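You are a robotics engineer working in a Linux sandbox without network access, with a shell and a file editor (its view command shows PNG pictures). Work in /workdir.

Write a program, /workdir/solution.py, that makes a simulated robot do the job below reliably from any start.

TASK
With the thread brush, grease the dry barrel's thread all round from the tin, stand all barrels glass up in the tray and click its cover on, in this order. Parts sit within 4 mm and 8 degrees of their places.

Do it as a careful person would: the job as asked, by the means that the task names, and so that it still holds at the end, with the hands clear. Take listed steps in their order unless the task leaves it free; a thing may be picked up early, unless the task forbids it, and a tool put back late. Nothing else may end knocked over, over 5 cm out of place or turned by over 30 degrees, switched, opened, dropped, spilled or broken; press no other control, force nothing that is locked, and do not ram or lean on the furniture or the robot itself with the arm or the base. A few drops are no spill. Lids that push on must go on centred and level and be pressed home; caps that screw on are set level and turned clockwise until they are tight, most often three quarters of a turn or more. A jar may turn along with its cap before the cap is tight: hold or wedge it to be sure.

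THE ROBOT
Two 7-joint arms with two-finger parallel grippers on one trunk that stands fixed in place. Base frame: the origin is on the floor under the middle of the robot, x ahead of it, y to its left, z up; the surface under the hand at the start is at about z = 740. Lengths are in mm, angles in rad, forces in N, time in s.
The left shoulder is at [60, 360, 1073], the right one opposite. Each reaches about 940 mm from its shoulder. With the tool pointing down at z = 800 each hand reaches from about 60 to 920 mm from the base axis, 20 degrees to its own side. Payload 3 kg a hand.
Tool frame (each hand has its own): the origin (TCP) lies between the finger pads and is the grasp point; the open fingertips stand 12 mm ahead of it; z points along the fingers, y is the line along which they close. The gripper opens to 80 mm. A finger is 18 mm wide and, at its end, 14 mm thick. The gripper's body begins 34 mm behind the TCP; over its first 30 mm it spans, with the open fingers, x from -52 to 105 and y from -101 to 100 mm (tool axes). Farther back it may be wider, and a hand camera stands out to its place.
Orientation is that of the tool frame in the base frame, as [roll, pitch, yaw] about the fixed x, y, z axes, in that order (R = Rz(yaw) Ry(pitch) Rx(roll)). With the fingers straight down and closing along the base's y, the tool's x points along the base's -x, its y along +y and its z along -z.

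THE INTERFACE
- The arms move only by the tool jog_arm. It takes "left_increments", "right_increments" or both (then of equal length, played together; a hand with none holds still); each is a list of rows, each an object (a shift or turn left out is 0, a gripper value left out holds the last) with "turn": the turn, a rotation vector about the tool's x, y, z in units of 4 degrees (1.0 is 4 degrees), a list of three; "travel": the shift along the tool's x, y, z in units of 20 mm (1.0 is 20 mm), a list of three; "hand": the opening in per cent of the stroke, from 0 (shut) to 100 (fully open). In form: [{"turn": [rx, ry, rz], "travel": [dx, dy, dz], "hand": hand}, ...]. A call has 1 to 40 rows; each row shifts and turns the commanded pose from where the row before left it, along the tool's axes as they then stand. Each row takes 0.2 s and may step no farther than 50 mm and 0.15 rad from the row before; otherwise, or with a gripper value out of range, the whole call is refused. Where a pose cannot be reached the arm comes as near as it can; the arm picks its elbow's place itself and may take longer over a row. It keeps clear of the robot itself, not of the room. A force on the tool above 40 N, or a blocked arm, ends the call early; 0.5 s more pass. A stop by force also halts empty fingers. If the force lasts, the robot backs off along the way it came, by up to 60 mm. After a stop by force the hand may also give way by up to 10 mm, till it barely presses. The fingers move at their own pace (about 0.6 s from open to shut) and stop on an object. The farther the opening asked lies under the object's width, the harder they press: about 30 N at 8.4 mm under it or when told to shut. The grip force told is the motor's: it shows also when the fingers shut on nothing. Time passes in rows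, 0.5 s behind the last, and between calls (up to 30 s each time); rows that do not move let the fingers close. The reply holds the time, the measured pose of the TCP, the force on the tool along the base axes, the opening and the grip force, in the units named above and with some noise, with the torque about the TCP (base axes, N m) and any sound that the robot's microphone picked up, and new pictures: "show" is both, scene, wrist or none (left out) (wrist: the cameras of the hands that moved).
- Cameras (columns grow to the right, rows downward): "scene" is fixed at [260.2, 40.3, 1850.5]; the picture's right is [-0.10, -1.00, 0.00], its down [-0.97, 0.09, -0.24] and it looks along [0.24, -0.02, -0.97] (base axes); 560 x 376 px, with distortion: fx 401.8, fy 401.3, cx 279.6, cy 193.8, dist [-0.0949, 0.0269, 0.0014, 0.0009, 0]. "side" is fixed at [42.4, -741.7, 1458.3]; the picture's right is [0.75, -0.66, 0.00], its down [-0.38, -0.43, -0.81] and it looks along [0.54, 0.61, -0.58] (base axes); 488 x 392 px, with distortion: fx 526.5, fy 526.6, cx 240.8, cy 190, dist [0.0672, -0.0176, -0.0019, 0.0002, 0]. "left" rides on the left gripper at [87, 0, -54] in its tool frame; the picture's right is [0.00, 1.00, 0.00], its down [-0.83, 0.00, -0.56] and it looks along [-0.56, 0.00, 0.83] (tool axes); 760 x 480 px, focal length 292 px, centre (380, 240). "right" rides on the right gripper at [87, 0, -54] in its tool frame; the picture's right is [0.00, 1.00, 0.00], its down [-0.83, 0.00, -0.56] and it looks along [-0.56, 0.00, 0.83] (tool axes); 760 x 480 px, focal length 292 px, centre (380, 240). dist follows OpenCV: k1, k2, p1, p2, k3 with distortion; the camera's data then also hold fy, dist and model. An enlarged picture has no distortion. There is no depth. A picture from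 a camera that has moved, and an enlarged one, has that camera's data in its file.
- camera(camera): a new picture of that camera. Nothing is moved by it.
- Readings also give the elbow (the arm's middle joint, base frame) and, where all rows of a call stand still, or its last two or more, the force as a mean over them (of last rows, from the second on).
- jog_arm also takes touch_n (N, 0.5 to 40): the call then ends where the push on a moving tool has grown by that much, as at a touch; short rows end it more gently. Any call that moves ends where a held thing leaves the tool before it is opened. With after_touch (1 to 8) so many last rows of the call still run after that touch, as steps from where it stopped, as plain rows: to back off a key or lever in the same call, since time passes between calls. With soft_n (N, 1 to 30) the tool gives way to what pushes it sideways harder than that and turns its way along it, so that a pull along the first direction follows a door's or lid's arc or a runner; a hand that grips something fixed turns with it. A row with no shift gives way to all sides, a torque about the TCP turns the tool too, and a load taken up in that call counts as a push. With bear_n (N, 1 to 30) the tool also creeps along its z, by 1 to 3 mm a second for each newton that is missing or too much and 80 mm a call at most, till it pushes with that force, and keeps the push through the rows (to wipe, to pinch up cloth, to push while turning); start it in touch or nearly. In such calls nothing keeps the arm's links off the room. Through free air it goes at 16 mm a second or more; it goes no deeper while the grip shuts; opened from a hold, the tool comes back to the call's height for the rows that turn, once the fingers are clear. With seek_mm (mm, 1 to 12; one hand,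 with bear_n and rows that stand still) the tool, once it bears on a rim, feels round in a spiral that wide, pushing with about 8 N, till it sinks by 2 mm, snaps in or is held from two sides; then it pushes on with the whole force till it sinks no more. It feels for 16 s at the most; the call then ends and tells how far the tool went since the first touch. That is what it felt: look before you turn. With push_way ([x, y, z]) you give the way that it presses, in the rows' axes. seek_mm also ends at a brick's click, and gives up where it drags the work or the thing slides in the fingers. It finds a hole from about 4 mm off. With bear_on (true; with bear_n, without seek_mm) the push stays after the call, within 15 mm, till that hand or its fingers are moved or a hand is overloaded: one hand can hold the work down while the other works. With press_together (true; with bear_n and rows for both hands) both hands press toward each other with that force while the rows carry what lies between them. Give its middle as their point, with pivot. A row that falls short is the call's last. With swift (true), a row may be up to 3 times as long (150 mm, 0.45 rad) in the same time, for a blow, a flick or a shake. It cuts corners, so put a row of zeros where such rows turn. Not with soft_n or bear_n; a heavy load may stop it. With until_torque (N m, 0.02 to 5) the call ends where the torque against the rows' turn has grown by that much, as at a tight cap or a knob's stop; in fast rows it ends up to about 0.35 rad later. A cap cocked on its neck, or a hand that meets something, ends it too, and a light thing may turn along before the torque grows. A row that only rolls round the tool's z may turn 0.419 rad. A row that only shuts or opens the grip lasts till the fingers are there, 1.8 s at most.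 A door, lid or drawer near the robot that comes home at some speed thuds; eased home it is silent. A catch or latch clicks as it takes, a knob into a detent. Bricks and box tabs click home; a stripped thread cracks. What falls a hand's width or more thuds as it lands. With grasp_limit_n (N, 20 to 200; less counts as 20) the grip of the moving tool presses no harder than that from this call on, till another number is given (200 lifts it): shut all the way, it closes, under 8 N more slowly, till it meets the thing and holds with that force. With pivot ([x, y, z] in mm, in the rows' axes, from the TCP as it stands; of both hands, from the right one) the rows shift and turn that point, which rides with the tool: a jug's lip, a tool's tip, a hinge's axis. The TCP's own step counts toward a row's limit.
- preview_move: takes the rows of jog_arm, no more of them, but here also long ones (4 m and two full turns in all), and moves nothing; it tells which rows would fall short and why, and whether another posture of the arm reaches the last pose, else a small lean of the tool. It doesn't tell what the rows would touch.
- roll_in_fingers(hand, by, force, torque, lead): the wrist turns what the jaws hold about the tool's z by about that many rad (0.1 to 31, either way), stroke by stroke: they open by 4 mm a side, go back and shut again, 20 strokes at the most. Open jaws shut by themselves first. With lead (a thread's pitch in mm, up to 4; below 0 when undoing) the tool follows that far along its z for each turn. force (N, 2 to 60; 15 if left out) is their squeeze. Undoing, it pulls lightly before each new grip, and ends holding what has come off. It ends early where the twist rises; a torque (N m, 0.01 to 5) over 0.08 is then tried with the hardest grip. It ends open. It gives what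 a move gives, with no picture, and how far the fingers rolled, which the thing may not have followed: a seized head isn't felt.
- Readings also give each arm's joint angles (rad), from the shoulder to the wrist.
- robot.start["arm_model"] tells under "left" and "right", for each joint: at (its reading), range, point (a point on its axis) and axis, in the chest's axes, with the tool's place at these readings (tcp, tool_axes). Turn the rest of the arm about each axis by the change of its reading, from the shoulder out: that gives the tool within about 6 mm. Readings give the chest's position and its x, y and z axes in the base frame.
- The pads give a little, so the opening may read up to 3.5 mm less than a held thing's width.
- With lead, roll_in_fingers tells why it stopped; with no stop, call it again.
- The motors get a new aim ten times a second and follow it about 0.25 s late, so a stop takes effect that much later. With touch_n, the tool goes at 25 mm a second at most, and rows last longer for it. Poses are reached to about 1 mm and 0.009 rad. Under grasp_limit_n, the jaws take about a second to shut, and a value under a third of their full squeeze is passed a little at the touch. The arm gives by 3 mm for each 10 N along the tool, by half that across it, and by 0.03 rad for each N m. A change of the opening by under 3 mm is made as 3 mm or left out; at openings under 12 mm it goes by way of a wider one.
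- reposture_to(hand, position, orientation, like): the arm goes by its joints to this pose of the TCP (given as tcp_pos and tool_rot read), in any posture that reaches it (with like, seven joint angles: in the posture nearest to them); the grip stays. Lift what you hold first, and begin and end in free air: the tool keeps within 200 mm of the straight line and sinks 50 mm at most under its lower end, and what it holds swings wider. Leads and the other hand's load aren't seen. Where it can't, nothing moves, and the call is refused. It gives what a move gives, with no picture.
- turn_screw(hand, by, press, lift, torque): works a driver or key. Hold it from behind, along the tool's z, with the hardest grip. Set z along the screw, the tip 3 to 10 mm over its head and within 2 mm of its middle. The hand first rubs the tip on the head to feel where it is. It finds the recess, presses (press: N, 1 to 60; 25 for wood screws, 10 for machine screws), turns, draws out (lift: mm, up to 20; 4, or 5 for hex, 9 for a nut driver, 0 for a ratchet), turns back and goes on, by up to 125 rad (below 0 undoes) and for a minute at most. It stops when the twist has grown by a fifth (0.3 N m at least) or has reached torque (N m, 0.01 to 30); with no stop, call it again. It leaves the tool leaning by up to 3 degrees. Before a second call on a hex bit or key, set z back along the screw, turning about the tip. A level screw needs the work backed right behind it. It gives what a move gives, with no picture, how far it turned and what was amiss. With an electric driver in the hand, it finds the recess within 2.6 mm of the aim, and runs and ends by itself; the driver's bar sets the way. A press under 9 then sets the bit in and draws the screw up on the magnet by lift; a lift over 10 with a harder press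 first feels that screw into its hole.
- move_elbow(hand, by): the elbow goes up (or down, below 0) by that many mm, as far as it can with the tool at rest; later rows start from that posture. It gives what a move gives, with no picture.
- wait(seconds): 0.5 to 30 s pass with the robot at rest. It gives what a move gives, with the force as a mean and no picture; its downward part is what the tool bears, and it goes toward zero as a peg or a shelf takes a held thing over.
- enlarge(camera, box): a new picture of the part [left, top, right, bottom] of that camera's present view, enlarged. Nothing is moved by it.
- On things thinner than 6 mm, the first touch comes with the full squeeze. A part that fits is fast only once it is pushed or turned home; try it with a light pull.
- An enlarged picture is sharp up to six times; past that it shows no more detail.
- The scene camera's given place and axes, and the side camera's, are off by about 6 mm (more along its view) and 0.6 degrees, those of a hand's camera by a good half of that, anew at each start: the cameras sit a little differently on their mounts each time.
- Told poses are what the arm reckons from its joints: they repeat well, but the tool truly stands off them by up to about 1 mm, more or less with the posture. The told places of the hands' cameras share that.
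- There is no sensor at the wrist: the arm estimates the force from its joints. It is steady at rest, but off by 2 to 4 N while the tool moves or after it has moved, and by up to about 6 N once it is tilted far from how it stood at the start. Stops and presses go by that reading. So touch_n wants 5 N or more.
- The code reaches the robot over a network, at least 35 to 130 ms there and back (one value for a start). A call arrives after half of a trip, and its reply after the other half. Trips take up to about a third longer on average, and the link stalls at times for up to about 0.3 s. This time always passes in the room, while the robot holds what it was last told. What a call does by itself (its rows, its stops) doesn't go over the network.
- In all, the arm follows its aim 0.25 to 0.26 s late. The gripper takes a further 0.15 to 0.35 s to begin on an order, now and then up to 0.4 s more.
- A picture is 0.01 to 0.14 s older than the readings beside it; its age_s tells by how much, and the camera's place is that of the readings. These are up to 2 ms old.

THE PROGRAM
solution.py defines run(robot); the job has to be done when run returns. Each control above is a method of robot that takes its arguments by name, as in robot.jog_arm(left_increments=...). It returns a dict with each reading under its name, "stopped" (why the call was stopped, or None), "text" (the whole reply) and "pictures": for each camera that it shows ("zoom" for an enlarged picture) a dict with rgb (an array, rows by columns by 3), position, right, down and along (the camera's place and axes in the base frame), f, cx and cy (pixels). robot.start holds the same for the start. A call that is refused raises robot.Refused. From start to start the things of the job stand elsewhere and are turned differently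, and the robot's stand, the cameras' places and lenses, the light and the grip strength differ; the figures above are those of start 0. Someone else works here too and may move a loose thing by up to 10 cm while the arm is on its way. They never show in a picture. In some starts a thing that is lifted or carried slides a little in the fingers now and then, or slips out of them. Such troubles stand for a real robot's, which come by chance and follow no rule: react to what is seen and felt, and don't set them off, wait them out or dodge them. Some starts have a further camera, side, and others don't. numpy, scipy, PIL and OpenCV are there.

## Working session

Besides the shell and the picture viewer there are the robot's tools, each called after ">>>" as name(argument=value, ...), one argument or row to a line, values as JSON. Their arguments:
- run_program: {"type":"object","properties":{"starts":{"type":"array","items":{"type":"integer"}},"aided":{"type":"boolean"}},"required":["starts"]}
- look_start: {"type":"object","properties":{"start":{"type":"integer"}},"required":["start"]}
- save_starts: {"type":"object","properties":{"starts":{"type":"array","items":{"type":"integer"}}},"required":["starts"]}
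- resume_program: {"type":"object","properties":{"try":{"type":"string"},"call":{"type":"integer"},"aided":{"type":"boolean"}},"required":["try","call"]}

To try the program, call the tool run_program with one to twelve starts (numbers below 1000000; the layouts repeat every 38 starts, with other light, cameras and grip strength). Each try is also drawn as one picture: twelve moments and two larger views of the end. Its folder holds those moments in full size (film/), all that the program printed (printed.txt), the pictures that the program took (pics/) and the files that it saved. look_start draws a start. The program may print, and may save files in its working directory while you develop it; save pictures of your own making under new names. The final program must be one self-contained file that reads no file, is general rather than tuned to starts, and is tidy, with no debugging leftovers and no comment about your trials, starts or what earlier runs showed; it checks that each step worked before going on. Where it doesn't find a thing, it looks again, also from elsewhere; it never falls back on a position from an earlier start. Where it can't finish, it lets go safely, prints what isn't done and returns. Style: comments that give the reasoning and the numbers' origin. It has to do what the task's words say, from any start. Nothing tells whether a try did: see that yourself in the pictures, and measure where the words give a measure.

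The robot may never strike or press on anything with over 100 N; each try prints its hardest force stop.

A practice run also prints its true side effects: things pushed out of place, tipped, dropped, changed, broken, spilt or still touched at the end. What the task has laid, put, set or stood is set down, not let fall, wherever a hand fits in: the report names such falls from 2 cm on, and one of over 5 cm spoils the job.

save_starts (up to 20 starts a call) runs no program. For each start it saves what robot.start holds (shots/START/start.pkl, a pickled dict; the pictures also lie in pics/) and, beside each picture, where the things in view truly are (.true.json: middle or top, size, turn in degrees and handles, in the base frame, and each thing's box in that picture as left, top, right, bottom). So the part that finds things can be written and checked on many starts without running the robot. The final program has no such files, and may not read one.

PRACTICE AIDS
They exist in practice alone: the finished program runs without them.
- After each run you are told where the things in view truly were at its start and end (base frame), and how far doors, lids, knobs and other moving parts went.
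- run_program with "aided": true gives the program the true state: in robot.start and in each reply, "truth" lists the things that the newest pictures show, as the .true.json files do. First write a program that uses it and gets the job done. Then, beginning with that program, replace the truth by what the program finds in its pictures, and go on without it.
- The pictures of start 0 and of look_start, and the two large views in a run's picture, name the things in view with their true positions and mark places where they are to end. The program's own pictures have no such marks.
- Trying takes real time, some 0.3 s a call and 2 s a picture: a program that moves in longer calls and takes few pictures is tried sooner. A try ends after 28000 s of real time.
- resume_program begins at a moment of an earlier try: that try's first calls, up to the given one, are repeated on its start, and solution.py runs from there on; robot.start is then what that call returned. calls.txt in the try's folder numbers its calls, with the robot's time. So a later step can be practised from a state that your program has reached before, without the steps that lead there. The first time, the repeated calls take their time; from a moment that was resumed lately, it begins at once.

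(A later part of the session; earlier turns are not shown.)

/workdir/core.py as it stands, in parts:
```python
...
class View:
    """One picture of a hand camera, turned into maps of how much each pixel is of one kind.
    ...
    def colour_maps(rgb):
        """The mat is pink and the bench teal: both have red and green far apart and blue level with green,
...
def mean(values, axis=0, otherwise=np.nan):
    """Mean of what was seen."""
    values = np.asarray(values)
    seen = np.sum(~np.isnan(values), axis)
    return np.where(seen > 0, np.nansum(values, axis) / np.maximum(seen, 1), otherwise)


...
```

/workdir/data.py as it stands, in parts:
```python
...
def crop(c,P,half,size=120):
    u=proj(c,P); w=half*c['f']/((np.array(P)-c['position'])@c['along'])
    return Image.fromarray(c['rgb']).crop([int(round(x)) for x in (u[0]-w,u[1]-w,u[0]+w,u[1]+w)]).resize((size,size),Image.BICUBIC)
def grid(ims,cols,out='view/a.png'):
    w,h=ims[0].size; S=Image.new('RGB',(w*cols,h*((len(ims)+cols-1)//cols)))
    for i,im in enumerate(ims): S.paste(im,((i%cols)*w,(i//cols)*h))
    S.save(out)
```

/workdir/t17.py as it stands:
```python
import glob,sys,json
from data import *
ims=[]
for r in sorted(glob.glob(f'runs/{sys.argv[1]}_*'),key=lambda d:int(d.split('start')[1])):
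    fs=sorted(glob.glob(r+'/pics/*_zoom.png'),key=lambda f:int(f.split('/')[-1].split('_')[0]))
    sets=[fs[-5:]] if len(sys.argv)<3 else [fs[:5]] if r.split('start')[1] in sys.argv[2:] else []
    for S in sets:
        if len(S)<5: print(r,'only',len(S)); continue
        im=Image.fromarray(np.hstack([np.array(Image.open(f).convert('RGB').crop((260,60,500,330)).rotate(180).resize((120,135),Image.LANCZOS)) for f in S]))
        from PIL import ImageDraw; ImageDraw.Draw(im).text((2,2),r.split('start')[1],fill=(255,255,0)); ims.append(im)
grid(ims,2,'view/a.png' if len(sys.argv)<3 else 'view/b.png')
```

>>> run_program(
  starts=[210,211,212,213,214,215,216,217,218,219,220,221],
)

```text
start 210: the program ran to its end; ended at 862 s after 433 calls; force stops 0; side effects: none; picture: runs/079_start210/film.png
truly, at the start (base frame, mm): thread brush middle [570.0, -195.0, 774.0], turned 90.0 degrees; dry barrel middle [558.0, -19.0, 770.0], turned -160.0 degrees; small blister tray middle [738.0, -118.0, 763.0], turned -92.0 degrees; finished barrel middle [515.0, -100.0, 770.0], turned -130.0 degrees; finished barrel middle [625.0, -92.0, 770.0], turned -53.0 degrees; finished barrel middle [734.0, -264.0, 770.0], turned 65.0 degrees; finished barrel middle [562.0, 47.0, 770.0], turned 32.0 degrees; finished barrel middle [835.0, -37.0, 770.0], turned -54.0 degrees; finished barrel middle [780.0, 157.0, 770.0], turned 127.0 degrees; finished barrel middle [644.0, -28.0, 770.0], turned -41.0 degrees; small clear cover middle [898.0, -517.0, 762.0], turned -133.0 degrees; grease tin middle [635.0, -282.0, 762.0], turned -106.0 degrees; lot hole plate middle [725.0, 65.0, 754.0], turned -94.0 degrees
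truly, at the end (base frame, mm): thread brush middle [570.0, -194.0, 774.0], turned 90.0 degrees; finished barrel middle [759.0, -187.0, 774.0], turned 86.0 degrees; small blister tray middle [738.0, -118.0, 763.0], turned -91.0 degrees; finished barrel middle [763.0, -50.0, 774.0], turned -136.0 degrees; finished barrel middle [760.0, -141.0, 774.0], turned -53.0 degrees; finished barrel middle [762.0, -95.0, 774.0], turned 22.0 degrees; finished barrel middle [716.0, -184.0, 774.0], turned 126.0 degrees; finished barrel middle [718.0, -97.0, 774.0], turned 127.0 degrees; finished barrel middle [717.0, -50.0, 774.0], turned -45.0 degrees; dry barrel middle [714.0, -140.0, 774.0], turned 129.0 degrees; small clear cover middle [738.0, -118.0, 790.0], turned -91.0 degrees; grease tin middle [635.0, -281.0, 762.0], turned -106.0 degrees
Starting over from a fresh look: the left arm did not get there (stopped in row 10 (left hand): the held thing left the tool; the commanded pose is now the measured one)
Starting over from a fresh look: the left arm did not get there (stopped in row 15 (left hand): the held thing left the tool; the commanded pose is now the measured one)
The job is done.

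start 211: the program ran to its end; ended at 775 s after 390 calls; force stops 0; side effects: none; picture: runs/079_start211/film.png
truly, at the start (base frame, mm): thread brush middle [520.0, -95.0, 774.0], turned 90.0 degrees; dry barrel middle [612.0, -54.0, 770.0], turned -19.0 degrees; small blister tray middle [722.0, -47.0, 763.0], turned -93.0 degrees; finished barrel middle [722.0, 78.0, 770.0], turned 47.0 degrees; finished barrel middle [624.0, 23.0, 770.0], turned -123.0 degrees; finished barrel middle [523.0, 250.0, 770.0], turned 142.0 degrees; finished barrel middle [653.0, 271.0, 770.0], turned 57.0 degrees; finished barrel middle [525.0, 96.0, 770.0], turned -118.0 degrees; finished barrel middle [584.0, -110.0, 770.0], turned 65.0 degrees; finished barrel middle [525.0, 145.0, 770.0], turned -127.0 degrees; small clear cover middle [685.0, -346.0, 762.0], turned 15.0 degrees; lot hole plate middle [675.0, 165.0, 754.0], turned -94.0 degrees; grease tin middle [690.0, -199.0, 762.0], turned -88.0 degrees
truly, at the end (base frame, mm): thread brush middle [521.0, -92.0, 774.0], turned 90.0 degrees; finished barrel middle [743.0, -115.0, 774.0], turned -133.0 degrees; small blister tray middle [723.0, -47.0, 763.0], turned -93.0 degrees; finished barrel middle [699.0, -114.0, 774.0], turned 86.0 degrees; finished barrel middle [703.0, -24.0, 774.0], turned -109.0 degrees; finished barrel middle [747.0, -24.0, 774.0], turned 115.0 degrees; finished barrel middle [701.0, -68.0, 774.0], turned 47.0 degrees; finished barrel middle [704.0, 22.0, 774.0], turned 102.0 degrees; finished barrel middle [745.0, -70.0, 774.0], turned -154.0 degrees; dry barrel middle [750.0, 21.0, 774.0], turned 43.0 degrees; small clear cover middle [723.0, -47.0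, 790.0], turned 87.0 degrees
Starting over from a fresh look: the left arm did not get there (stopped in row 7 (left hand): the held thing left the tool; the commanded pose is now the measured one)
Starting over from a fresh look: the left arm did not get there (stopped in row 7 (left hand): the held thing left the tool; the commanded pose is now the measured one)
The job is done.

start 212: the program ran to its end; ended at 611 s after 318 calls; force stops 0; side effects: none; picture: runs/079_start212/film.png
truly, at the start (base frame, mm): thread brush middle [470.0, -145.0, 774.0], turned 90.0 degrees; dry barrel middle [690.0, -242.0, 770.0], turned -109.0 degrees; small blister tray middle [641.0, -72.0, 763.0], turned -93.0 degrees; finished barrel middle [439.0, -79.0, 770.0], turned 83.0 degrees; finished barrel middle [556.0, -116.0, 770.0], turned -172.0 degrees; finished barrel middle [508.0, -73.0, 770.0], turned 80.0 degrees; finished barrel middle [715.0, 207.0, 770.0], turned -89.0 degrees; finished barrel middle [586.0, 217.0, 770.0], turned 47.0 degrees; finished barrel middle [667.0, 211.0, 770.0], turned -15.0 degrees; finished barrel middle [539.0, -18.0, 770.0], turned 66.0 degrees; small clear cover middle [625.0, -385.0, 762.0], turned 3.0 degrees; lot hole plate middle [625.0, 115.0, 754.0], turned -94.0 degrees; grease tin middle [609.0, -241.0, 762.0], turned -80.0 degrees
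truly, at the end (base frame, mm): thread brush middle [471.0, -144.0, 774.0], turned 90.0 degrees; finished barrel middle [661.0, -143.0, 774.0], turned -126.0 degrees; small blister tray middle [642.0, -74.0, 763.0], turned -93.0 degrees; finished barrel middle [666.0, -52.0, 774.0], turned 31.0 degrees; finished barrel middle [624.0, -5.0, 774.0], turned 39.0 degrees; finished barrel middle [617.0, -139.0, 774.0], turned -96.0 degrees; finished barrel middle [621.0, -50.0, 774.0], turned 49.0 degrees; finished barrel middle [620.0, -95.0, 774.0], turned -25.0 degrees; finished barrel middle [663.0, -97.0, 774.0], turned 67.0 degrees; dry barrel middle [669.0, -7.0, 774.0], turned -72.0 degrees; small clear cover middle [642.0, -74.0, 790.0], turned 87.0 degrees; grease tin middle [609.0, -241.0, 762.0], turned -80.0 degrees
The job is done.

start 213: the program ran to its end; ended at 815 s after 395 calls; force stops 0; side effects: none; picture: runs/079_start213/film.png
truly, at the start (base frame, mm): thread brush middle [470.0, -95.0, 774.0], turned 90.0 degrees; dry barrel middle [477.0, 269.0, 770.0], turned 47.0 degrees; small blister tray middle [680.0, -123.0, 763.0], turned -66.0 degrees; finished barrel middle [705.0, 279.0, 770.0], turned 168.0 degrees; finished barrel middle [406.0, 25.0, 770.0], turned -87.0 degrees; finished barrel middle [412.0, -108.0, 770.0], turned -159.0 degrees; finished barrel middle [563.0, -40.0, 770.0], turned 162.0 degrees; finished barrel middle [475.0, 198.0, 770.0], turned 31.0 degrees; finished barrel middle [646.0, 23.0, 770.0], turned -23.0 degrees; finished barrel middle [629.0, 262.0, 770.0], turned -172.0 degrees; small clear cover middle [566.0, -388.0, 762.0], turned -114.0 degrees; lot hole plate middle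 [625.0, 165.0, 754.0], turned -94.0 degrees; grease tin middle [542.0, -176.0, 762.0], turned -101.0 degrees
truly, at the end (base frame, mm): thread brush middle [470.0, -94.0, 774.0], turned 90.0 degrees; finished barrel middle [735.0, -179.0, 774.0], turned -121.0 degrees; small blister tray middle [686.0, -126.0, 763.0], turned -66.0 degrees; finished barrel middle [675.0, -157.0, 774.0], turned -150.0 degrees; finished barrel middle [697.0, -96.0, 774.0], turned -141.0 degrees; finished barrel middle [693.0, -197.0, 774.0], turned -171.0 degrees; finished barrel middle [716.0, -137.0, 774.0], turned 33.0 degrees; finished barrel middle [657.0, -115.0, 774.0], turned -18.0 degrees; finished barrel middle [637.0, -74.0, 774.0], turned -139.0 degrees; dry barrel middle [680.0, -55.0, 774.0], turned -77.0 degrees; small clear cover middle [686.0, -126.0, 790.0], turned -66.0 degrees; grease tin middle [542.0, -176.0, 762.0], turned -101.0 degrees
Starting over from a fresh look: the left arm did not get there (stopped in row 11 (left hand): the held thing left the tool; the commanded pose is now the measured one)
Starting over from a fresh look: the right arm did not get there (stopped in row 5 (right hand): the held thing left the tool; the commanded pose is now the measured one)
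The job is done.

start 214: the program ran to its end; ended at 658 s after 335 calls; force stops 0; side effects: none; picture: runs/079_start214/film.png
truly, at the start (base frame, mm): thread brush middle [570.0, -195.0, 774.0], turned 90.0 degrees; dry barrel middle [611.0, -34.0, 770.0], turned -80.0 degrees; small blister tray middle [776.0, -196.0, 763.0], turned -100.0 degrees; finished barrel middle [672.0, -48.0, 770.0], turned -117.0 degrees; finished barrel middle [746.0, 159.0, 770.0], turned 87.0 degrees; finished barrel middle [608.0, -89.0, 770.0], turned 171.0 degrees; finished barrel middle [548.0, 31.0, 770.0], turned -94.0 degrees; finished barrel middle [663.0, 161.0, 770.0], turned 98.0 degrees; finished barrel middle [830.0, 66.0, 770.0], turned -44.0 degrees; finished barrel middle [798.0, 171.0, 770.0], turned -96.0 degrees; small clear cover middle [769.0, -470.0, 762.0], turned -26.0 degrees; lot hole plate middle [716.0, 63.0, 754.0], turned -95.0 degrees; grease tin middle [651.0, -181.0, 762.0], turned -90.0 degrees
truly, at the end (base frame, mm): thread brush middle [569.0, -193.0, 774.0], turned 90.0 degrees; finished barrel middle [790.0, -260.0, 774.0], turned -129.0 degrees; small blister tray middle [778.0, -192.0, 763.0], turned -99.0 degrees; finished barrel middle [752.0, -209.0, 774.0], turned 172.0 degrees; finished barrel middle [796.0, -216.0, 774.0], turned 177.0 degrees; finished barrel middle [803.0, -172.0, 774.0], turned -111.0 degrees; finished barrel middle [767.0, -120.0, 774.0], turned 46.0 degrees; finished barrel middle [745.0, -253.0, 774.0], turned 40.0 degrees; finished barrel middle [759.0, -165.0, 774.0], turned -97.0 degrees; dry barrel middle [810.0, -130.0, 774.0], turned -90.0 degrees; small clear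 cover middle [778.0, -192.0, 790.0], turned 81.0 degrees
The job is done.

start 215: the program ran to its end; ended at 592 s after 306 calls; force stops 0; side effects: none; picture: runs/079_start215/film.png
truly, at the start (base frame, mm): thread brush middle [470.0, -145.0, 774.0], turned 90.0 degrees; dry barrel middle [608.0, 211.0, 770.0], turned 166.0 degrees; small blister tray middle [671.0, -83.0, 763.0], turned 74.0 degrees; finished barrel middle [541.0, 22.0, 770.0], turned -47.0 degrees; finished barrel middle [465.0, 165.0, 770.0], turned -4.0 degrees; finished barrel middle [565.0, -131.0, 770.0], turned -104.0 degrees; finished barrel middle [751.0, 216.0, 770.0], turned 163.0 degrees; finished barrel middle [417.0, 21.0, 770.0], turned -8.0 degrees; finished barrel middle [467.0, 63.0, 770.0], turned -23.0 degrees; finished barrel middle [541.0, -69.0, 770.0], turned 129.0 degrees; small clear cover middle [531.0, -406.0, 762.0], turned -1.0 degrees; grease tin middle [545.0, -224.0, 762.0], turned -85.0 degrees; lot hole plate middle [625.0, 115.0, 754.0], turned -94.0 degrees; tray leaflet middle [898.0, -133.0, 873.0], turned -89.0 degrees
truly, at the end (base frame, mm): thread brush middle [470.0, -143.0, 774.0], turned 90.0 degrees; finished barrel middle [669.0, -11.0, 774.0], turned -71.0 degrees; small blister tray middle [671.0, -83.0, 763.0], turned 74.0 degrees; finished barrel middle [656.0, -54.0, 774.0], turned -38.0 degrees; finished barrel middle [643.0, -99.0, 774.0], turned -127.0 degrees; finished barrel middle [632.0, -142.0, 774.0], turned 141.0 degrees; finished barrel middle [700.0, -66.0, 774.0], turned -30.0 degrees; finished barrel middle [687.0, -110.0, 774.0], turned -48.0 degrees; finished barrel middle [674.0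, -155.0, 774.0], turned 117.0 degrees; dry barrel middle [711.0, -24.0, 774.0], turned 151.0 degrees; small clear cover middle [671.0, -83.0, 790.0], turned 74.0 degrees; grease tin middle [545.0, -224.0, 762.0], turned -85.0 degrees
The job is done.

start 216: the program ran to its end; ended at 871 s after 443 calls; force stops 0; side effects: none; picture: runs/079_start216/film.png
truly, at the start (base frame, mm): thread brush middle [520.0, -195.0, 774.0], turned 90.0 degrees; dry barrel middle [593.0, -189.0, 770.0], turned -103.0 degrees; small blister tray middle [711.0, -193.0, 763.0], turned -90.0 degrees; finished barrel middle [439.0, -189.0, 758.0], turned -1.0 degrees; finished barrel middle [594.0, -121.0, 770.0], turned -6.0 degrees; finished barrel middle [698.0, -48.0, 770.0], turned 34.0 degrees; finished barrel middle [538.0, 90.0, 770.0], turned -178.0 degrees; finished barrel middle [529.0, -18.0, 770.0], turned -171.0 degrees; finished barrel middle [527.0, 151.0, 770.0], turned 154.0 degrees; finished barrel middle [732.0, 156.0, 770.0], turned 53.0 degrees; small clear cover middle [702.0, -470.0, 762.0], turned 177.0 degrees; grease tin middle [580.0, -283.0, 762.0], turned -105.0 degrees; lot hole plate middle [675.0, 65.0, 754.0], turned -94.0 degrees
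truly, at the end (base frame, mm): thread brush middle [521.0, -196.0, 774.0], turned 90.0 degrees; finished barrel middle [735.0, -263.0, 774.0], turned 169.0 degrees; small blister tray middle [712.0, -194.0, 763.0], turned -90.0 degrees; finished barrel middle [736.0, -126.0, 774.0], turned -6.0 degrees; finished barrel middle [691.0, -171.0, 774.0], turned -13.0 degrees; finished barrel middle [691.0, -262.0, 774.0], turned 10.0 degrees; finished barrel middle [734.0, -218.0, 774.0], turned -180.0 degrees; finished barrel middle [735.0, -170.0, 774.0], turned 138.0 degrees; finished barrel middle [689.0, -217.0, 774.0], turned 147.0 degrees; dry barrel middle [690.0, -126.0, 774.0], turned -35.0 degrees; small clear cover middle [712.0, -194.0, 790.0], turned -90.0 degrees; grease tin middle [580.0, -283.0, 762.0], turned -105.0 degrees
Starting over from a fresh look: the left arm did not get there (stopped in row 7 (left hand): the held thing left the tool; the commanded pose is now the measured one)
Starting over from a fresh look: the right arm did not get there (stopped in row 13 (right hand): the held thing left the tool; the commanded pose is now the measured one)
The job is done.

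start 217: the program ran to its end; ended at 959 s after 481 calls; force stops 0; side effects: none; picture: runs/079_start217/film.png
truly, at the start (base frame, mm): thread brush middle [470.0, -145.0, 774.0], turned 90.0 degrees; dry barrel middle [699.0, -243.0, 770.0], turned 14.0 degrees; small blister tray middle [642.0, -114.0, 763.0], turned -90.0 degrees; finished barrel middle [541.0, -138.0, 770.0], turned -19.0 degrees; finished barrel middle [446.0, 78.0, 770.0], turned -152.0 degrees; finished barrel middle [539.0, -48.0, 770.0], turned 135.0 degrees; finished barrel middle [726.0, -116.0, 770.0], turned 158.0 degrees; finished barrel middle [580.0, 219.0, 770.0], turned -72.0 degrees; finished barrel middle [489.0, 133.0, 770.0], turned -3.0 degrees; finished barrel middle [746.0, -16.0, 770.0], turned -59.0 degrees; small clear cover middle [651.0, -437.0, 762.0], turned -143.0 degrees; grease tin middle [530.0, -240.0, 762.0], turned -95.0 degrees; lot hole plate middle [625.0, 115.0, 754.0], turned -94.0 degrees; tray leaflet middle [908.0, -7.0, 873.0], turned -99.0 degrees
truly, at the end (base frame, mm): thread brush middle [471.0, -144.0, 774.0], turned 90.0 degrees; finished barrel middle [665.0, -181.0, 774.0], turned -13.0 degrees; small blister tray middle [642.0, -114.0, 763.0], turned -90.0 degrees; finished barrel middle [666.0, -91.0, 774.0], turned -169.0 degrees; finished barrel middle [619.0, -47.0, 774.0], turned 177.0 degrees; finished barrel middle [619.0, -137.0, 774.0], turned -177.0 degrees; finished barrel middle [620.0, -91.0, 774.0], turned -74.0 degrees; finished barrel middle [665.0, -137.0, 774.0], turned -24.0 degrees; finished barrel middle [620.0, -182.0, 774.0], turned -39.0 degrees; dry barrel middle [666.0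, -48.0, 774.0], turned 12.0 degrees; small clear cover middle [642.0, -114.0, 790.0], turned -90.0 degrees; grease tin middle [530.0, -240.0, 762.0], turned -95.0 degrees
Starting over from a fresh look: the thread is not greased all round
The job is done.

start 218: the program ran to its end; ended at 691 s after 351 calls; force stops 0; side effects: none; picture: runs/079_start218/film.png
truly, at the start (base frame, mm): thread brush middle [570.0, -195.0, 774.0], turned 90.0 degrees; dry barrel middle [755.0, -302.0, 770.0], turned -122.0 degrees; small blister tray middle [740.0, -145.0, 763.0], turned -90.0 degrees; finished barrel middle [541.0, 19.0, 770.0], turned -147.0 degrees; finished barrel middle [825.0, 171.0, 770.0], turned 143.0 degrees; finished barrel middle [646.0, -223.0, 770.0], turned -100.0 degrees; finished barrel middle [618.0, -130.0, 770.0], turned 148.0 degrees; finished barrel middle [833.0, -206.0, 770.0], turned -48.0 degrees; finished barrel middle [623.0, 167.0, 770.0], turned -11.0 degrees; finished barrel middle [838.0, -119.0, 770.0], turned -19.0 degrees; small clear cover middle [799.0, -493.0, 762.0], turned -39.0 degrees; grease tin middle [648.0, -293.0, 762.0], turned -84.0 degrees; lot hole plate middle [725.0, 65.0, 754.0], turned -94.0 degrees
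truly, at the end (base frame, mm): thread brush middle [571.0, -194.0, 774.0], turned 90.0 degrees; finished barrel middle [763.0, -213.0, 774.0], turned -94.0 degrees; small blister tray middle [741.0, -145.0, 763.0], turned -90.0 degrees; finished barrel middle [763.0, -77.0, 774.0], turned 175.0 degrees; finished barrel middle [719.0, -122.0, 774.0], turned 143.0 degrees; finished barrel middle [764.0, -123.0, 774.0], turned 168.0 degrees; finished barrel middle [719.0, -211.0, 774.0], turned -111.0 degrees; finished barrel middle [764.0, -167.0, 774.0], turned -24.0 degrees; finished barrel middle [719.0, -168.0, 774.0], turned 10.0 degrees; dry barrel middle [719.0, -77.0, 774.0], turned -98.0 degrees; small clear cover middle [741.0, -145.0, 790.0], turned 90.0 degrees; grease tin middle [648.0, -293.0, 762.0], turned -84.0 degrees
Starting over from a fresh look: the right arm did not get there (stopped in row 5 (right hand): the held thing left the tool; the commanded pose is now the measured one)
The job is done.

start 219: the program ran to its end; ended at 2069 s after 984 calls; force stops 0; side effects: none; picture: runs/079_start219/film.png
truly, at the start (base frame, mm): thread brush middle [520.0, -95.0, 774.0], turned 90.0 degrees; dry barrel middle [608.0, -40.0, 770.0], turned 8.0 degrees; small blister tray middle [743.0, -24.0, 763.0], turned -81.0 degrees; finished barrel middle [842.0, 161.0, 752.0], turned 91.0 degrees; finished barrel middle [520.0, 103.0, 770.0], turned 136.0 degrees; finished barrel middle [487.0, -163.0, 770.0], turned -85.0 degrees; finished barrel middle [766.0, 255.0, 770.0], turned 150.0 degrees; finished barrel middle [729.0, -183.0, 770.0], turned 67.0 degrees; finished barrel middle [515.0, 217.0, 770.0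], turned 32.0 degrees; finished barrel middle [593.0, 256.0, 770.0], turned 176.0 degrees; small clear cover middle [619.0, -365.0, 762.0], turned -161.0 degrees; grease tin middle [591.0, -122.0, 762.0], turned -92.0 degrees; lot hole plate middle [675.0, 165.0, 754.0], turned -94.0 degrees
truly, at the end (base frame, mm): thread brush middle [519.0, -92.0, 774.0], turned 90.0 degrees; finished barrel middle [777.0, -89.0, 774.0], turned 128.0 degrees; small blister tray middle [744.0, -24.0, 763.0], turned -81.0 degrees; finished barrel middle [732.0, -96.0, 774.0], turned -28.0 degrees; finished barrel middle [763.0, 2.0, 774.0], turned 28.0 degrees; finished barrel middle [713.0, 39.0, 774.0], turned 154.0 degrees; finished barrel middle [726.0, -51.0, 774.0], turned 78.0 degrees; finished barrel middle [770.0, -44.0, 774.0], turned 18.0 degrees; finished barrel middle [720.0, -4.0, 774.0], turned -166.0 degrees; dry barrel middle [758.0, 46.0, 774.0], turned -125.0 degrees; small clear cover middle [744.0, -24.0, 790.0], turned -81.0 degrees
Starting over from a fresh look: the right arm did not get there (stopped in row 1 (left hand): the held thing left the tool; the commanded pose is now the measured one)
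Starting over from a fresh look: the right arm did not get there (stopped in row 2 (right hand): the held thing left the tool; the commanded pose is now the measured one)
Starting over from a fresh look: the thread is not greased all round
Starting over from a fresh look: the brush has turned in the fingers
Starting over from a fresh look: the left arm did not get there (stopped in row 5 (left hand): the held thing left the tool; the commanded pose is now the measured one)
Starting over from a fresh look: the brush has turned in the fingers
Starting over from a fresh look: the left arm did not get there (stopped in row 5 (left hand): the held thing left the tool; the commanded pose is now the measured one)
Starting over from a fresh look: the left arm did not get there (stopped in row 15 (left hand): the held thing left the tool; the commanded pose is now the measured one)
Starting over from a fresh look: the left arm did not get there (stopped in row 3 (left hand): the held thing left the tool; the commanded pose is now the measured one)
The job is done.

start 220: the program ran to its end; ended at 831 s after 431 calls; force stops 0; side effects: none; picture: runs/079_start220/film.png
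truly, at the start (base frame, mm): thread brush middle [620.0, -145.0, 774.0], turned 90.0 degrees; dry barrel middle [673.0, 182.0, 770.0], turned 91.0 degrees; small blister tray middle [789.0, -88.0, 763.0], turned 180.0 degrees; finished barrel middle [663.0, 12.0, 770.0], turned -170.0 degrees; finished barrel middle [662.0, -36.0, 770.0], turned -165.0 degrees; finished barrel middle [627.0, 173.0, 770.0], turned -171.0 degrees; finished barrel middle [609.0, 34.0, 770.0], turned 119.0 degrees; finished barrel middle [845.0, -243.0, 770.0], turned -9.0 degrees; finished barrel middle [733.0, 199.0, 770.0], turned -62.0 degrees; finished barrel middle [882.0, 215.0, 770.0], turned 157.0 degrees; small clear cover middle [704.0, -412.0, 762.0], turned -23.0 degrees; lot hole plate middle [775.0, 115.0, 754.0], turned -94.0 degrees; grease tin middle [775.0, -232.0, 762.0], turned -114.0 degrees
truly, at the end (base frame, mm): thread brush middle [619.0, -144.0, 774.0], turned 91.0 degrees; finished barrel middle [722.0, -110.0, 774.0], turned 124.0 degrees; small blister tray middle [790.0, -88.0, 763.0], turned 180.0 degrees; finished barrel middle [812.0, -111.0, 774.0], turned 169.0 degrees; finished barrel middle [767.0, -64.0, 774.0], turned 92.0 degrees; finished barrel middle [813.0, -65.0, 774.0], turned 144.0 degrees; finished barrel middle [856.0, -110.0, 774.0], turned 27.0 degrees; finished barrel middle [767.0, -110.0, 774.0], turned 3.0 degrees; finished barrel middle [857.0, -65.0, 774.0], turned -59.0 degrees; dry barrel middle [722.0, -65.0, 774.0], turned 123.0 degrees; small clear cover middle [790.0, -88.0, 790.0], turned 0.0 degrees
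Starting over from a fresh look: the left arm did not get there (stopped in row 4 (left hand): the held thing left the tool; the commanded pose is now the measured one)
Starting over from a fresh look: the right arm did not get there (stopped in row 5 (right hand): the held thing left the tool; the commanded pose is now the measured one)
The job is done.

start 221: the program ran to its end; ended at 2241 s after 1087 calls; force stops 0; side effects: none; picture: runs/079_start221/film.png
truly, at the start (base frame, mm): thread brush middle [520.0, -95.0, 774.0], turned 90.0 degrees; dry barrel middle [618.0, 54.0, 770.0], turned -56.0 degrees; small blister tray middle [711.0, -51.0, 763.0], turned -90.0 degrees; finished barrel middle [555.0, 40.0, 770.0], turned -74.0 degrees; finished barrel middle [724.0, 253.0, 770.0], turned -89.0 degrees; finished barrel middle [512.0, 228.0, 770.0], turned 11.0 degrees; finished barrel middle [794.0, -38.0, 770.0], turned 38.0 degrees; finished barrel middle [439.0, -18.0, 758.0], turned 128.0 degrees; finished barrel middle [644.0, 257.0, 770.0], turned -23.0 degrees; finished barrel middle [704.0, 80.0, 770.0], turned 103.0 degrees; small clear cover middle [663.0, -404.0, 762.0], turned 33.0 degrees; grease tin middle [609.0, -141.0, 762.0], turned -88.0 degrees; lot hole plate middle [675.0, 165.0, 754.0], turned -94.0 degrees
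truly, at the end (base frame, mm): thread brush middle [520.0, -95.0, 774.0], turned 90.0 degrees; finished barrel middle [729.0, -121.0, 774.0], turned 88.0 degrees; small blister tray middle [707.0, -53.0, 763.0], turned -90.0 degrees; finished barrel middle [686.0, 14.0, 774.0], turned -112.0 degrees; finished barrel middle [684.0, -76.0, 774.0], turned -92.0 degrees; finished barrel middle [730.0, -75.0, 774.0], turned -11.0 degrees; finished barrel middle [684.0, -123.0, 774.0], turned -100.0 degrees; finished barrel middle [729.0, -29.0, 774.0], turned 143.0 degrees; finished barrel middle [685.0, -31.0, 774.0], turned -33.0 degrees; dry barrel middle [729.0, 15.0, 774.0], turned 178.0 degrees; small clear cover middle [707.0, -53.0, 790.0], turned 90.0 degrees
Starting over from a fresh look: the left arm did not get there (stopped in row 7 (left hand): the held thing left the tool; the commanded pose is now the measured one)
Starting over from a fresh look: the right arm did not get there (stopped in row 5 (right hand): the held thing left the tool; the commanded pose is now the measured one)
Starting over from a fresh look: the left arm did not get there (stopped in row 4 (left hand): the held thing left the tool; the commanded pose is now the measured one)
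Starting over from a fresh look: the left arm did not get there (stopped in row 5 (left hand): the held thing left the tool; the commanded pose is now the measured one)
Starting over from a fresh look: the brush has turned in the fingers
Starting over from a fresh look: the brush has turned in the fingers
Starting over from a fresh look: a barrel is not where it was
Starting over from a fresh look: the left arm did not get there (stopped in row 3 (left hand): the held thing left the tool; the commanded pose is now the measured one)
Starting over from a fresh look: the thread is not greased all round
Starting over from a fresh look: the right arm did not get there (stopped in row 7 (left hand): the held thing left the tool; the commanded pose is now the measured one)
Starting over from a fresh look: the brush has turned in the fingers
Starting over from a fresh look: the left arm did not get there (stopped in row 9 (left hand): the held thing left the tool; the commanded pose is now the measured one)
The job is done.
```

```bash
cd /workdir; for d in runs/079_*; do echo == $d; cut -c1-200 $d/printed.txt; done; python3 t17.py 079
```

```text
== runs/079_start210
Starting over from a fresh look: the left arm did not get there (stopped in row 10 (left hand): the held thing left the tool; the commanded pose is now the measured one)
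Starting over from a fresh look: the left arm did not get there (stopped in row 15 (left hand): the held thing left the tool; the commanded pose is now the measured one)
The job is done.
== runs/079_start211
Starting over from a fresh look: the left arm did not get there (stopped in row 7 (left hand): the held thing left the tool; the commanded pose is now the measured one)
Starting over from a fresh look: the left arm did not get there (stopped in row 7 (left hand): the held thing left the tool; the commanded pose is now the measured one)
The job is done.
== runs/079_start212
The job is done.
== runs/079_start213
Starting over from a fresh look: the left arm did not get there (stopped in row 11 (left hand): the held thing left the tool; the commanded pose is now the measured one)
Starting over from a fresh look: the right arm did not get there (stopped in row 5 (right hand): the held thing left the tool; the commanded pose is now the measured one)
The job is done.
== runs/079_start214
The job is done.
== runs/079_start215
The job is done.
== runs/079_start216
Starting over from a fresh look: the left arm did not get there (stopped in row 7 (left hand): the held thing left the tool; the commanded pose is now the measured one)
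Starting over from a fresh look: the right arm did not get there (stopped in row 13 (right hand): the held thing left the tool; the commanded pose is now the measured one)
The job is done.
== runs/079_start217
Starting over from a fresh look: the thread is not greased all round
The job is done.
== runs/079_start218
Starting over from a fresh look: the right arm did not get there (stopped in row 5 (right hand): the held thing left the tool; the commanded pose is now the measured one)
The job is done.
== runs/079_start219
Starting over from a fresh look: the right arm did not get there (stopped in row 1 (left hand): the held thing left the tool; the commanded pose is now the measured one)
Starting over from a fresh look: the right arm did not get there (stopped in row 2 (right hand): the held thing left the tool; the commanded pose is now the measured one)
Starting over from a fresh look: the thread is not greased all round
Starting over from a fresh look: the brush has turned in the fingers
Starting over from a fresh look: the left arm did not get there (stopped in row 5 (left hand): the held thing left the tool; the commanded pose is now the measured one)
Starting over from a fresh look: the brush has turned in the fingers
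Starting over from a fresh look: the left arm did not get there (stopped in row 5 (left hand): the held thing left the tool; the commanded pose is now the measured one)
Starting over from a fresh look: the left arm did not get there (stopped in row 15 (left hand): the held thing left the tool; the commanded pose is now the measured one)
Starting over from a fresh look: the left arm did not get there (stopped in row 3 (left hand): the held thing left the tool; the commanded pose is now the measured one)
The job is done.
== runs/079_start220
Starting over from a fresh look: the left arm did not get there (stopped in row 4 (left hand): the held thing left the tool; the commanded pose is now the measured one)
Starting over from a fresh look: the right arm did not get there (stopped in row 5 (right hand): the held thing left the tool; the commanded pose is now the measured one)
The job is done.
== runs/079_start221
Starting over from a fresh look: the left arm did not get there (stopped in row 7 (left hand): the held thing left the tool; the commanded pose is now the measured one)
Starting over from a fresh look: the right arm did not get there (stopped in row 5 (right hand): the held thing left the tool; the commanded pose is now the measured one)
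Starting over from a fresh look: the left arm did not get there (stopped in row 4 (left hand): the held thing left the tool; the commanded pose is now the measured one)
Starting over from a fresh look: the left arm did not get there (stopped in row 5 (left hand): the held thing left the tool; the commanded pose is now the measured one)
Starting over from a fresh look: the brush has turned in the fingers
Starting over from a fresh look: the brush has turned in the fingers
Starting over from a fresh look: a barrel is not where it was
Starting over from a fresh look: the left arm did not get there (stopped in row 3 (left hand): the held thing left the tool; the commanded pose is now the measured one)
Starting over from a fresh look: the thread is not greased all round
Starting over from a fresh look: the right arm did not get there (stopped in row 7 (left hand): the held thing left the tool; the commanded pose is now the measured one)
Starting over from a fresh look: the brush has turned in the fingers
Starting over from a fresh look: the left arm did not get there (stopped in row 9 (left hand): the held thing left the tool; the commanded pose is now the measured one)
The job is done.
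```

```bash
cd /workdir && md5sum solution.py runs/079_start210/solution.py; python3 t17.py 079; for d in runs/079_*; do echo $d slips $(grep -c "left the tool" $d/printed.txt) restarts $(grep -c "Starting over" $d/printed.txt); done
```

```text
16dcebe70fd73b7253c4536fe6683be0  solution.py
16dcebe70fd73b7253c4536fe6683be0  runs/079_start210/solution.py
runs/079_start210 slips 2 restarts 2
runs/079_start211 slips 2 restarts 2
runs/079_start212 slips 0 restarts 0
runs/079_start213 slips 2 restarts 2
runs/079_start214 slips 0 restarts 0
runs/079_start215 slips 0 restarts 0
runs/079_start216 slips 2 restarts 2
runs/079_start217 slips 0 restarts 1
runs/079_start218 slips 1 restarts 1
runs/079_start219 slips 6 restarts 9
runs/079_start220 slips 2 restarts 2
runs/079_start221 slips 7 restarts 12
```

View /workdir/view/a.png

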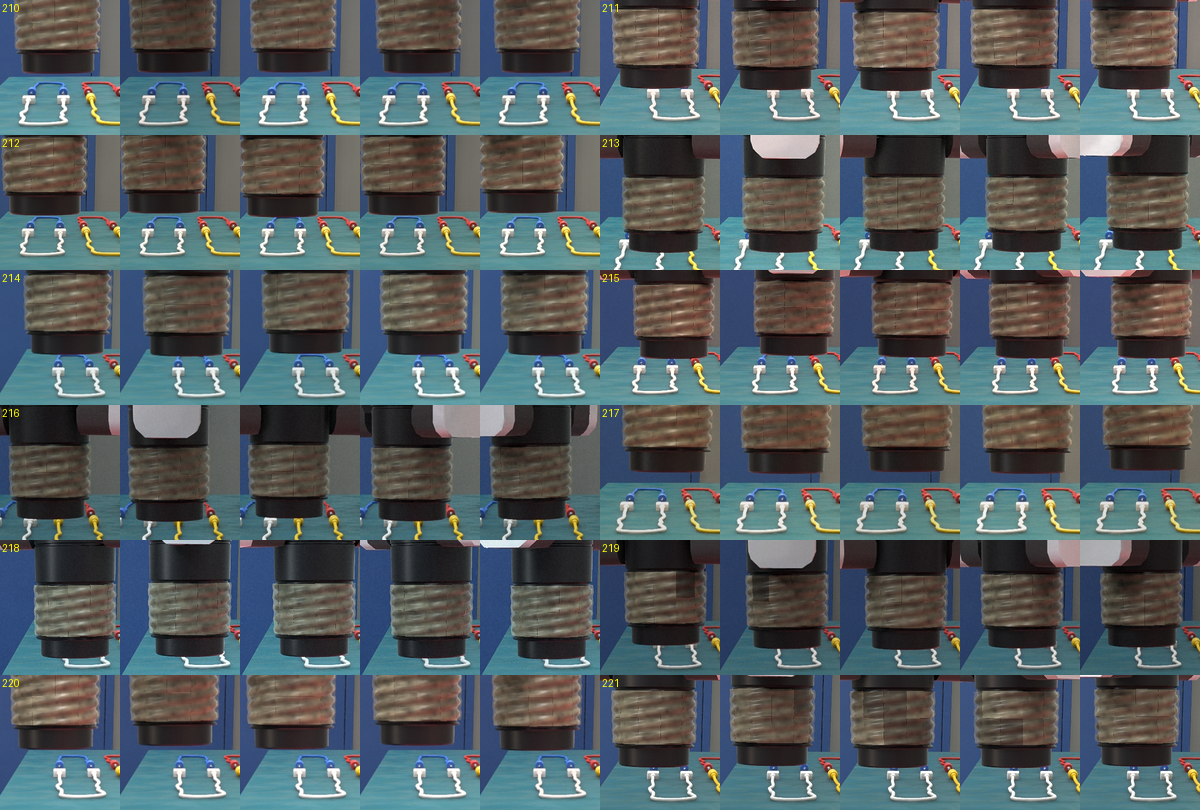

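```bash
cd /workdir && cat > t19.py <<'E'
# last five close-ups of the given runs, whole thread in view
import glob,sys
from data import *
from PIL import ImageDraw
ims=[]; size=int(sys.argv[2])
for r in sys.argv[3:]:
    for f in sorted(glob.glob(f'runs/{r}/pics/*_zoom.png'),key=lambda f:int(f.split('/')[-1].split('_')[0]))[-5:]:
        im=Image.open(f).convert('RGB').crop((230,110,530,410)).rotate(180).resize((size,size),Image.LANCZOS)
        ImageDraw.Draw(im).text((2,2),r.split('start')[1],fill=(255,255,0)); ims.append(im)
grid(ims,5 if size>140 else 10,sys.argv[1])
E
python3 t19.py view/a.png 260 079_start219 079_start221; python3 t19.py view/b.png 130 079_start210 079_start212 079_start214 079_start217 079_start220 079_start211
```

```text
(no output)
```

View /workdir/view/a.png

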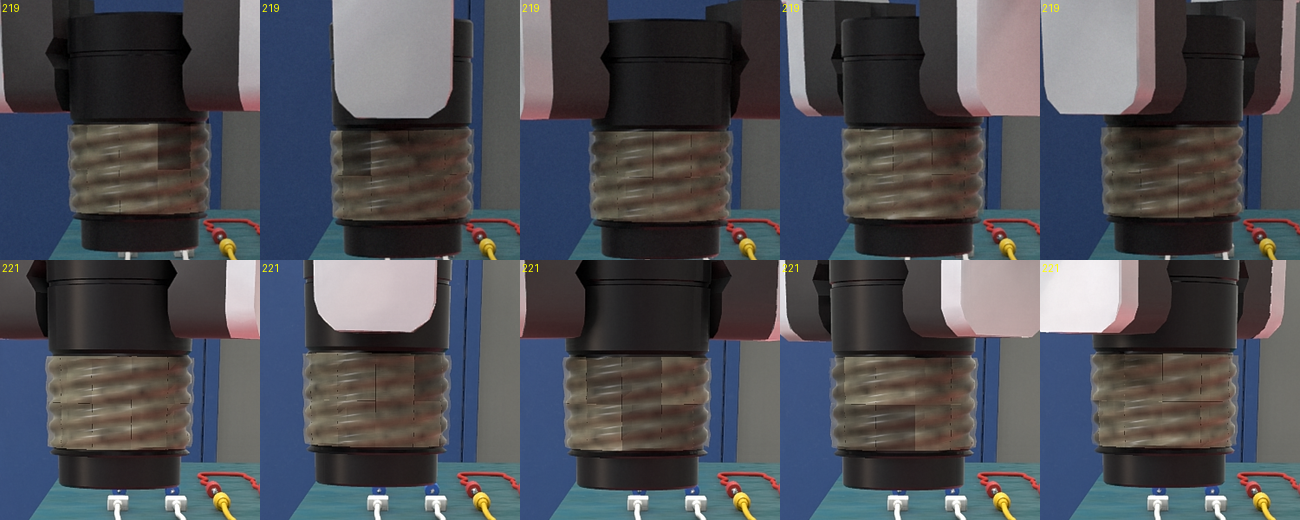

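View /workdir/view/b.png

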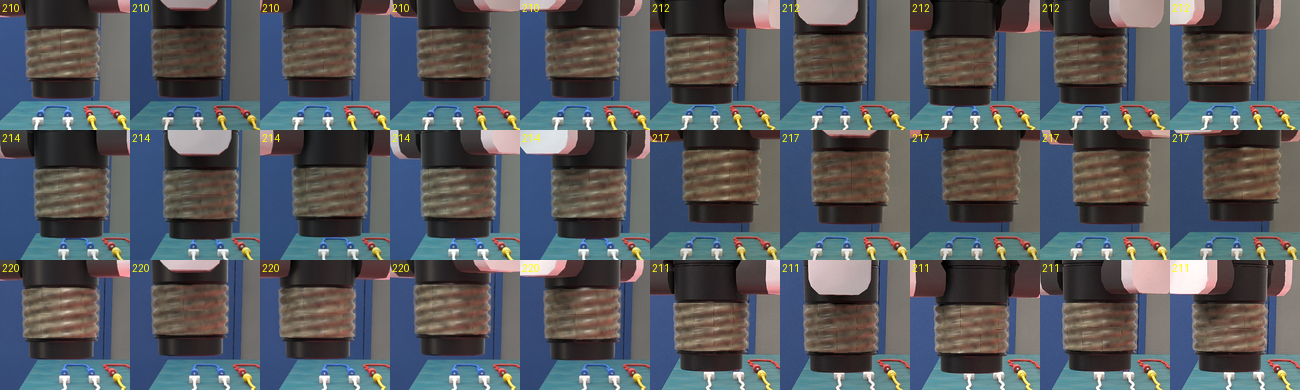

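```bash
cd /workdir; python3 - <<'E'
from data import *
import core
def zs(r): return sorted(glob.glob(f'runs/{r}/pics/*_zoom.png'),key=lambda f:int(f.split('/')[-1].split('_')[0]))[-5:]
def val(f,box):
    rgb=np.array(Image.open(f).convert('RGB')); m=core.View.colour_maps(rgb)['blue'][110:410,230:530][::-1,::-1]; g=rgb[110:410,230:530,1][::-1,::-1]
    x0,y0,x1,y1=[int(v*300/260) for v in box]; return round(float(1-m[y0:y1,x0:x1].mean()),3), round(float(g[y0:y1,x0:x1].mean()))
z=zs('079_start219')
print('219 thin',val(z[0],(161,128,187,166)),val(z[1],(80,134,108,172)),'full',val(z[0],(125,128,155,166)),val(z[0],(161,175,187,210)),val(z[2],(100,134,128,172)))
z=zs('079_start221')
print('221 thin',val(z[2],(68,100,98,140)),val(z[2],(104,148,138,186)),val(z[3],(98,148,132,186)),'full',val(z[2],(68,148,98,186)),val(z[2],(104,100,138,140)),val(z[3],(98,100,132,140)))
E
grep -H "   coat" runs/0[4-7][0-9]_*/out.txt | grep -v "^runs/04[0-5]\|^runs/06[4-9]" | awk '{split($1,a,"/"); printf "%s:%.2f ", substr(a[2],1,3) substr(a[2],9), $3}'; echo; grep -n "thinnest_coat" -r src/[0-9]*.py t*.py | cut -c1-110
```

```text
219 thin (0.146, 37) (0.142, 48) full (0.179, 79) (0.189, 68) (0.169, 76)
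221 thin (0.139, 74) (0.151, 67) (0.132, 68) full (0.167, 101) (0.148, 66) (0.166, 90)
046t100:0.93 046t79:0.88 046t83:-0.04 046t83:0.86 046t84:0.90 046t86:0.85 046t87:-0.42 046t87:0.89 046t88:0.86 046t89:0.89 046t94:0.89 046t95:-0.21 046t95:0.82 046t97:0.89 046t99:0.77 046t99:0.79 049t101:0.87 051t101:0.82 052t102:0.85 052t104:0.91 052t106:0.91 052t107:0.83 052t108:-0.29 052t108:0.88 052t109:0.84 052t110:0.56 052t110:0.89 062t113:0.80 063t1003:0.90 063t103:-0.09 063t103:-0.25 063t103:0.89 063t1034:0.90 063t112:0.81 071t114:0.82 073t203:0.85 073t205:0.88 076t202:0.86 076t203:0.84 078t202:0.86 078t203:0.90 078t205:0.90 
src/50_find.py:204:def thinnest_coat(views, foot):
src/70_job.py:408:        return thinnest_coat(views, self.foot) > max(0.88 - 0.08 * self.coats, 0.6)
t5.py:7:    print(run[5:],thinnest_coat(W,foot).round(2),end='; ')
```

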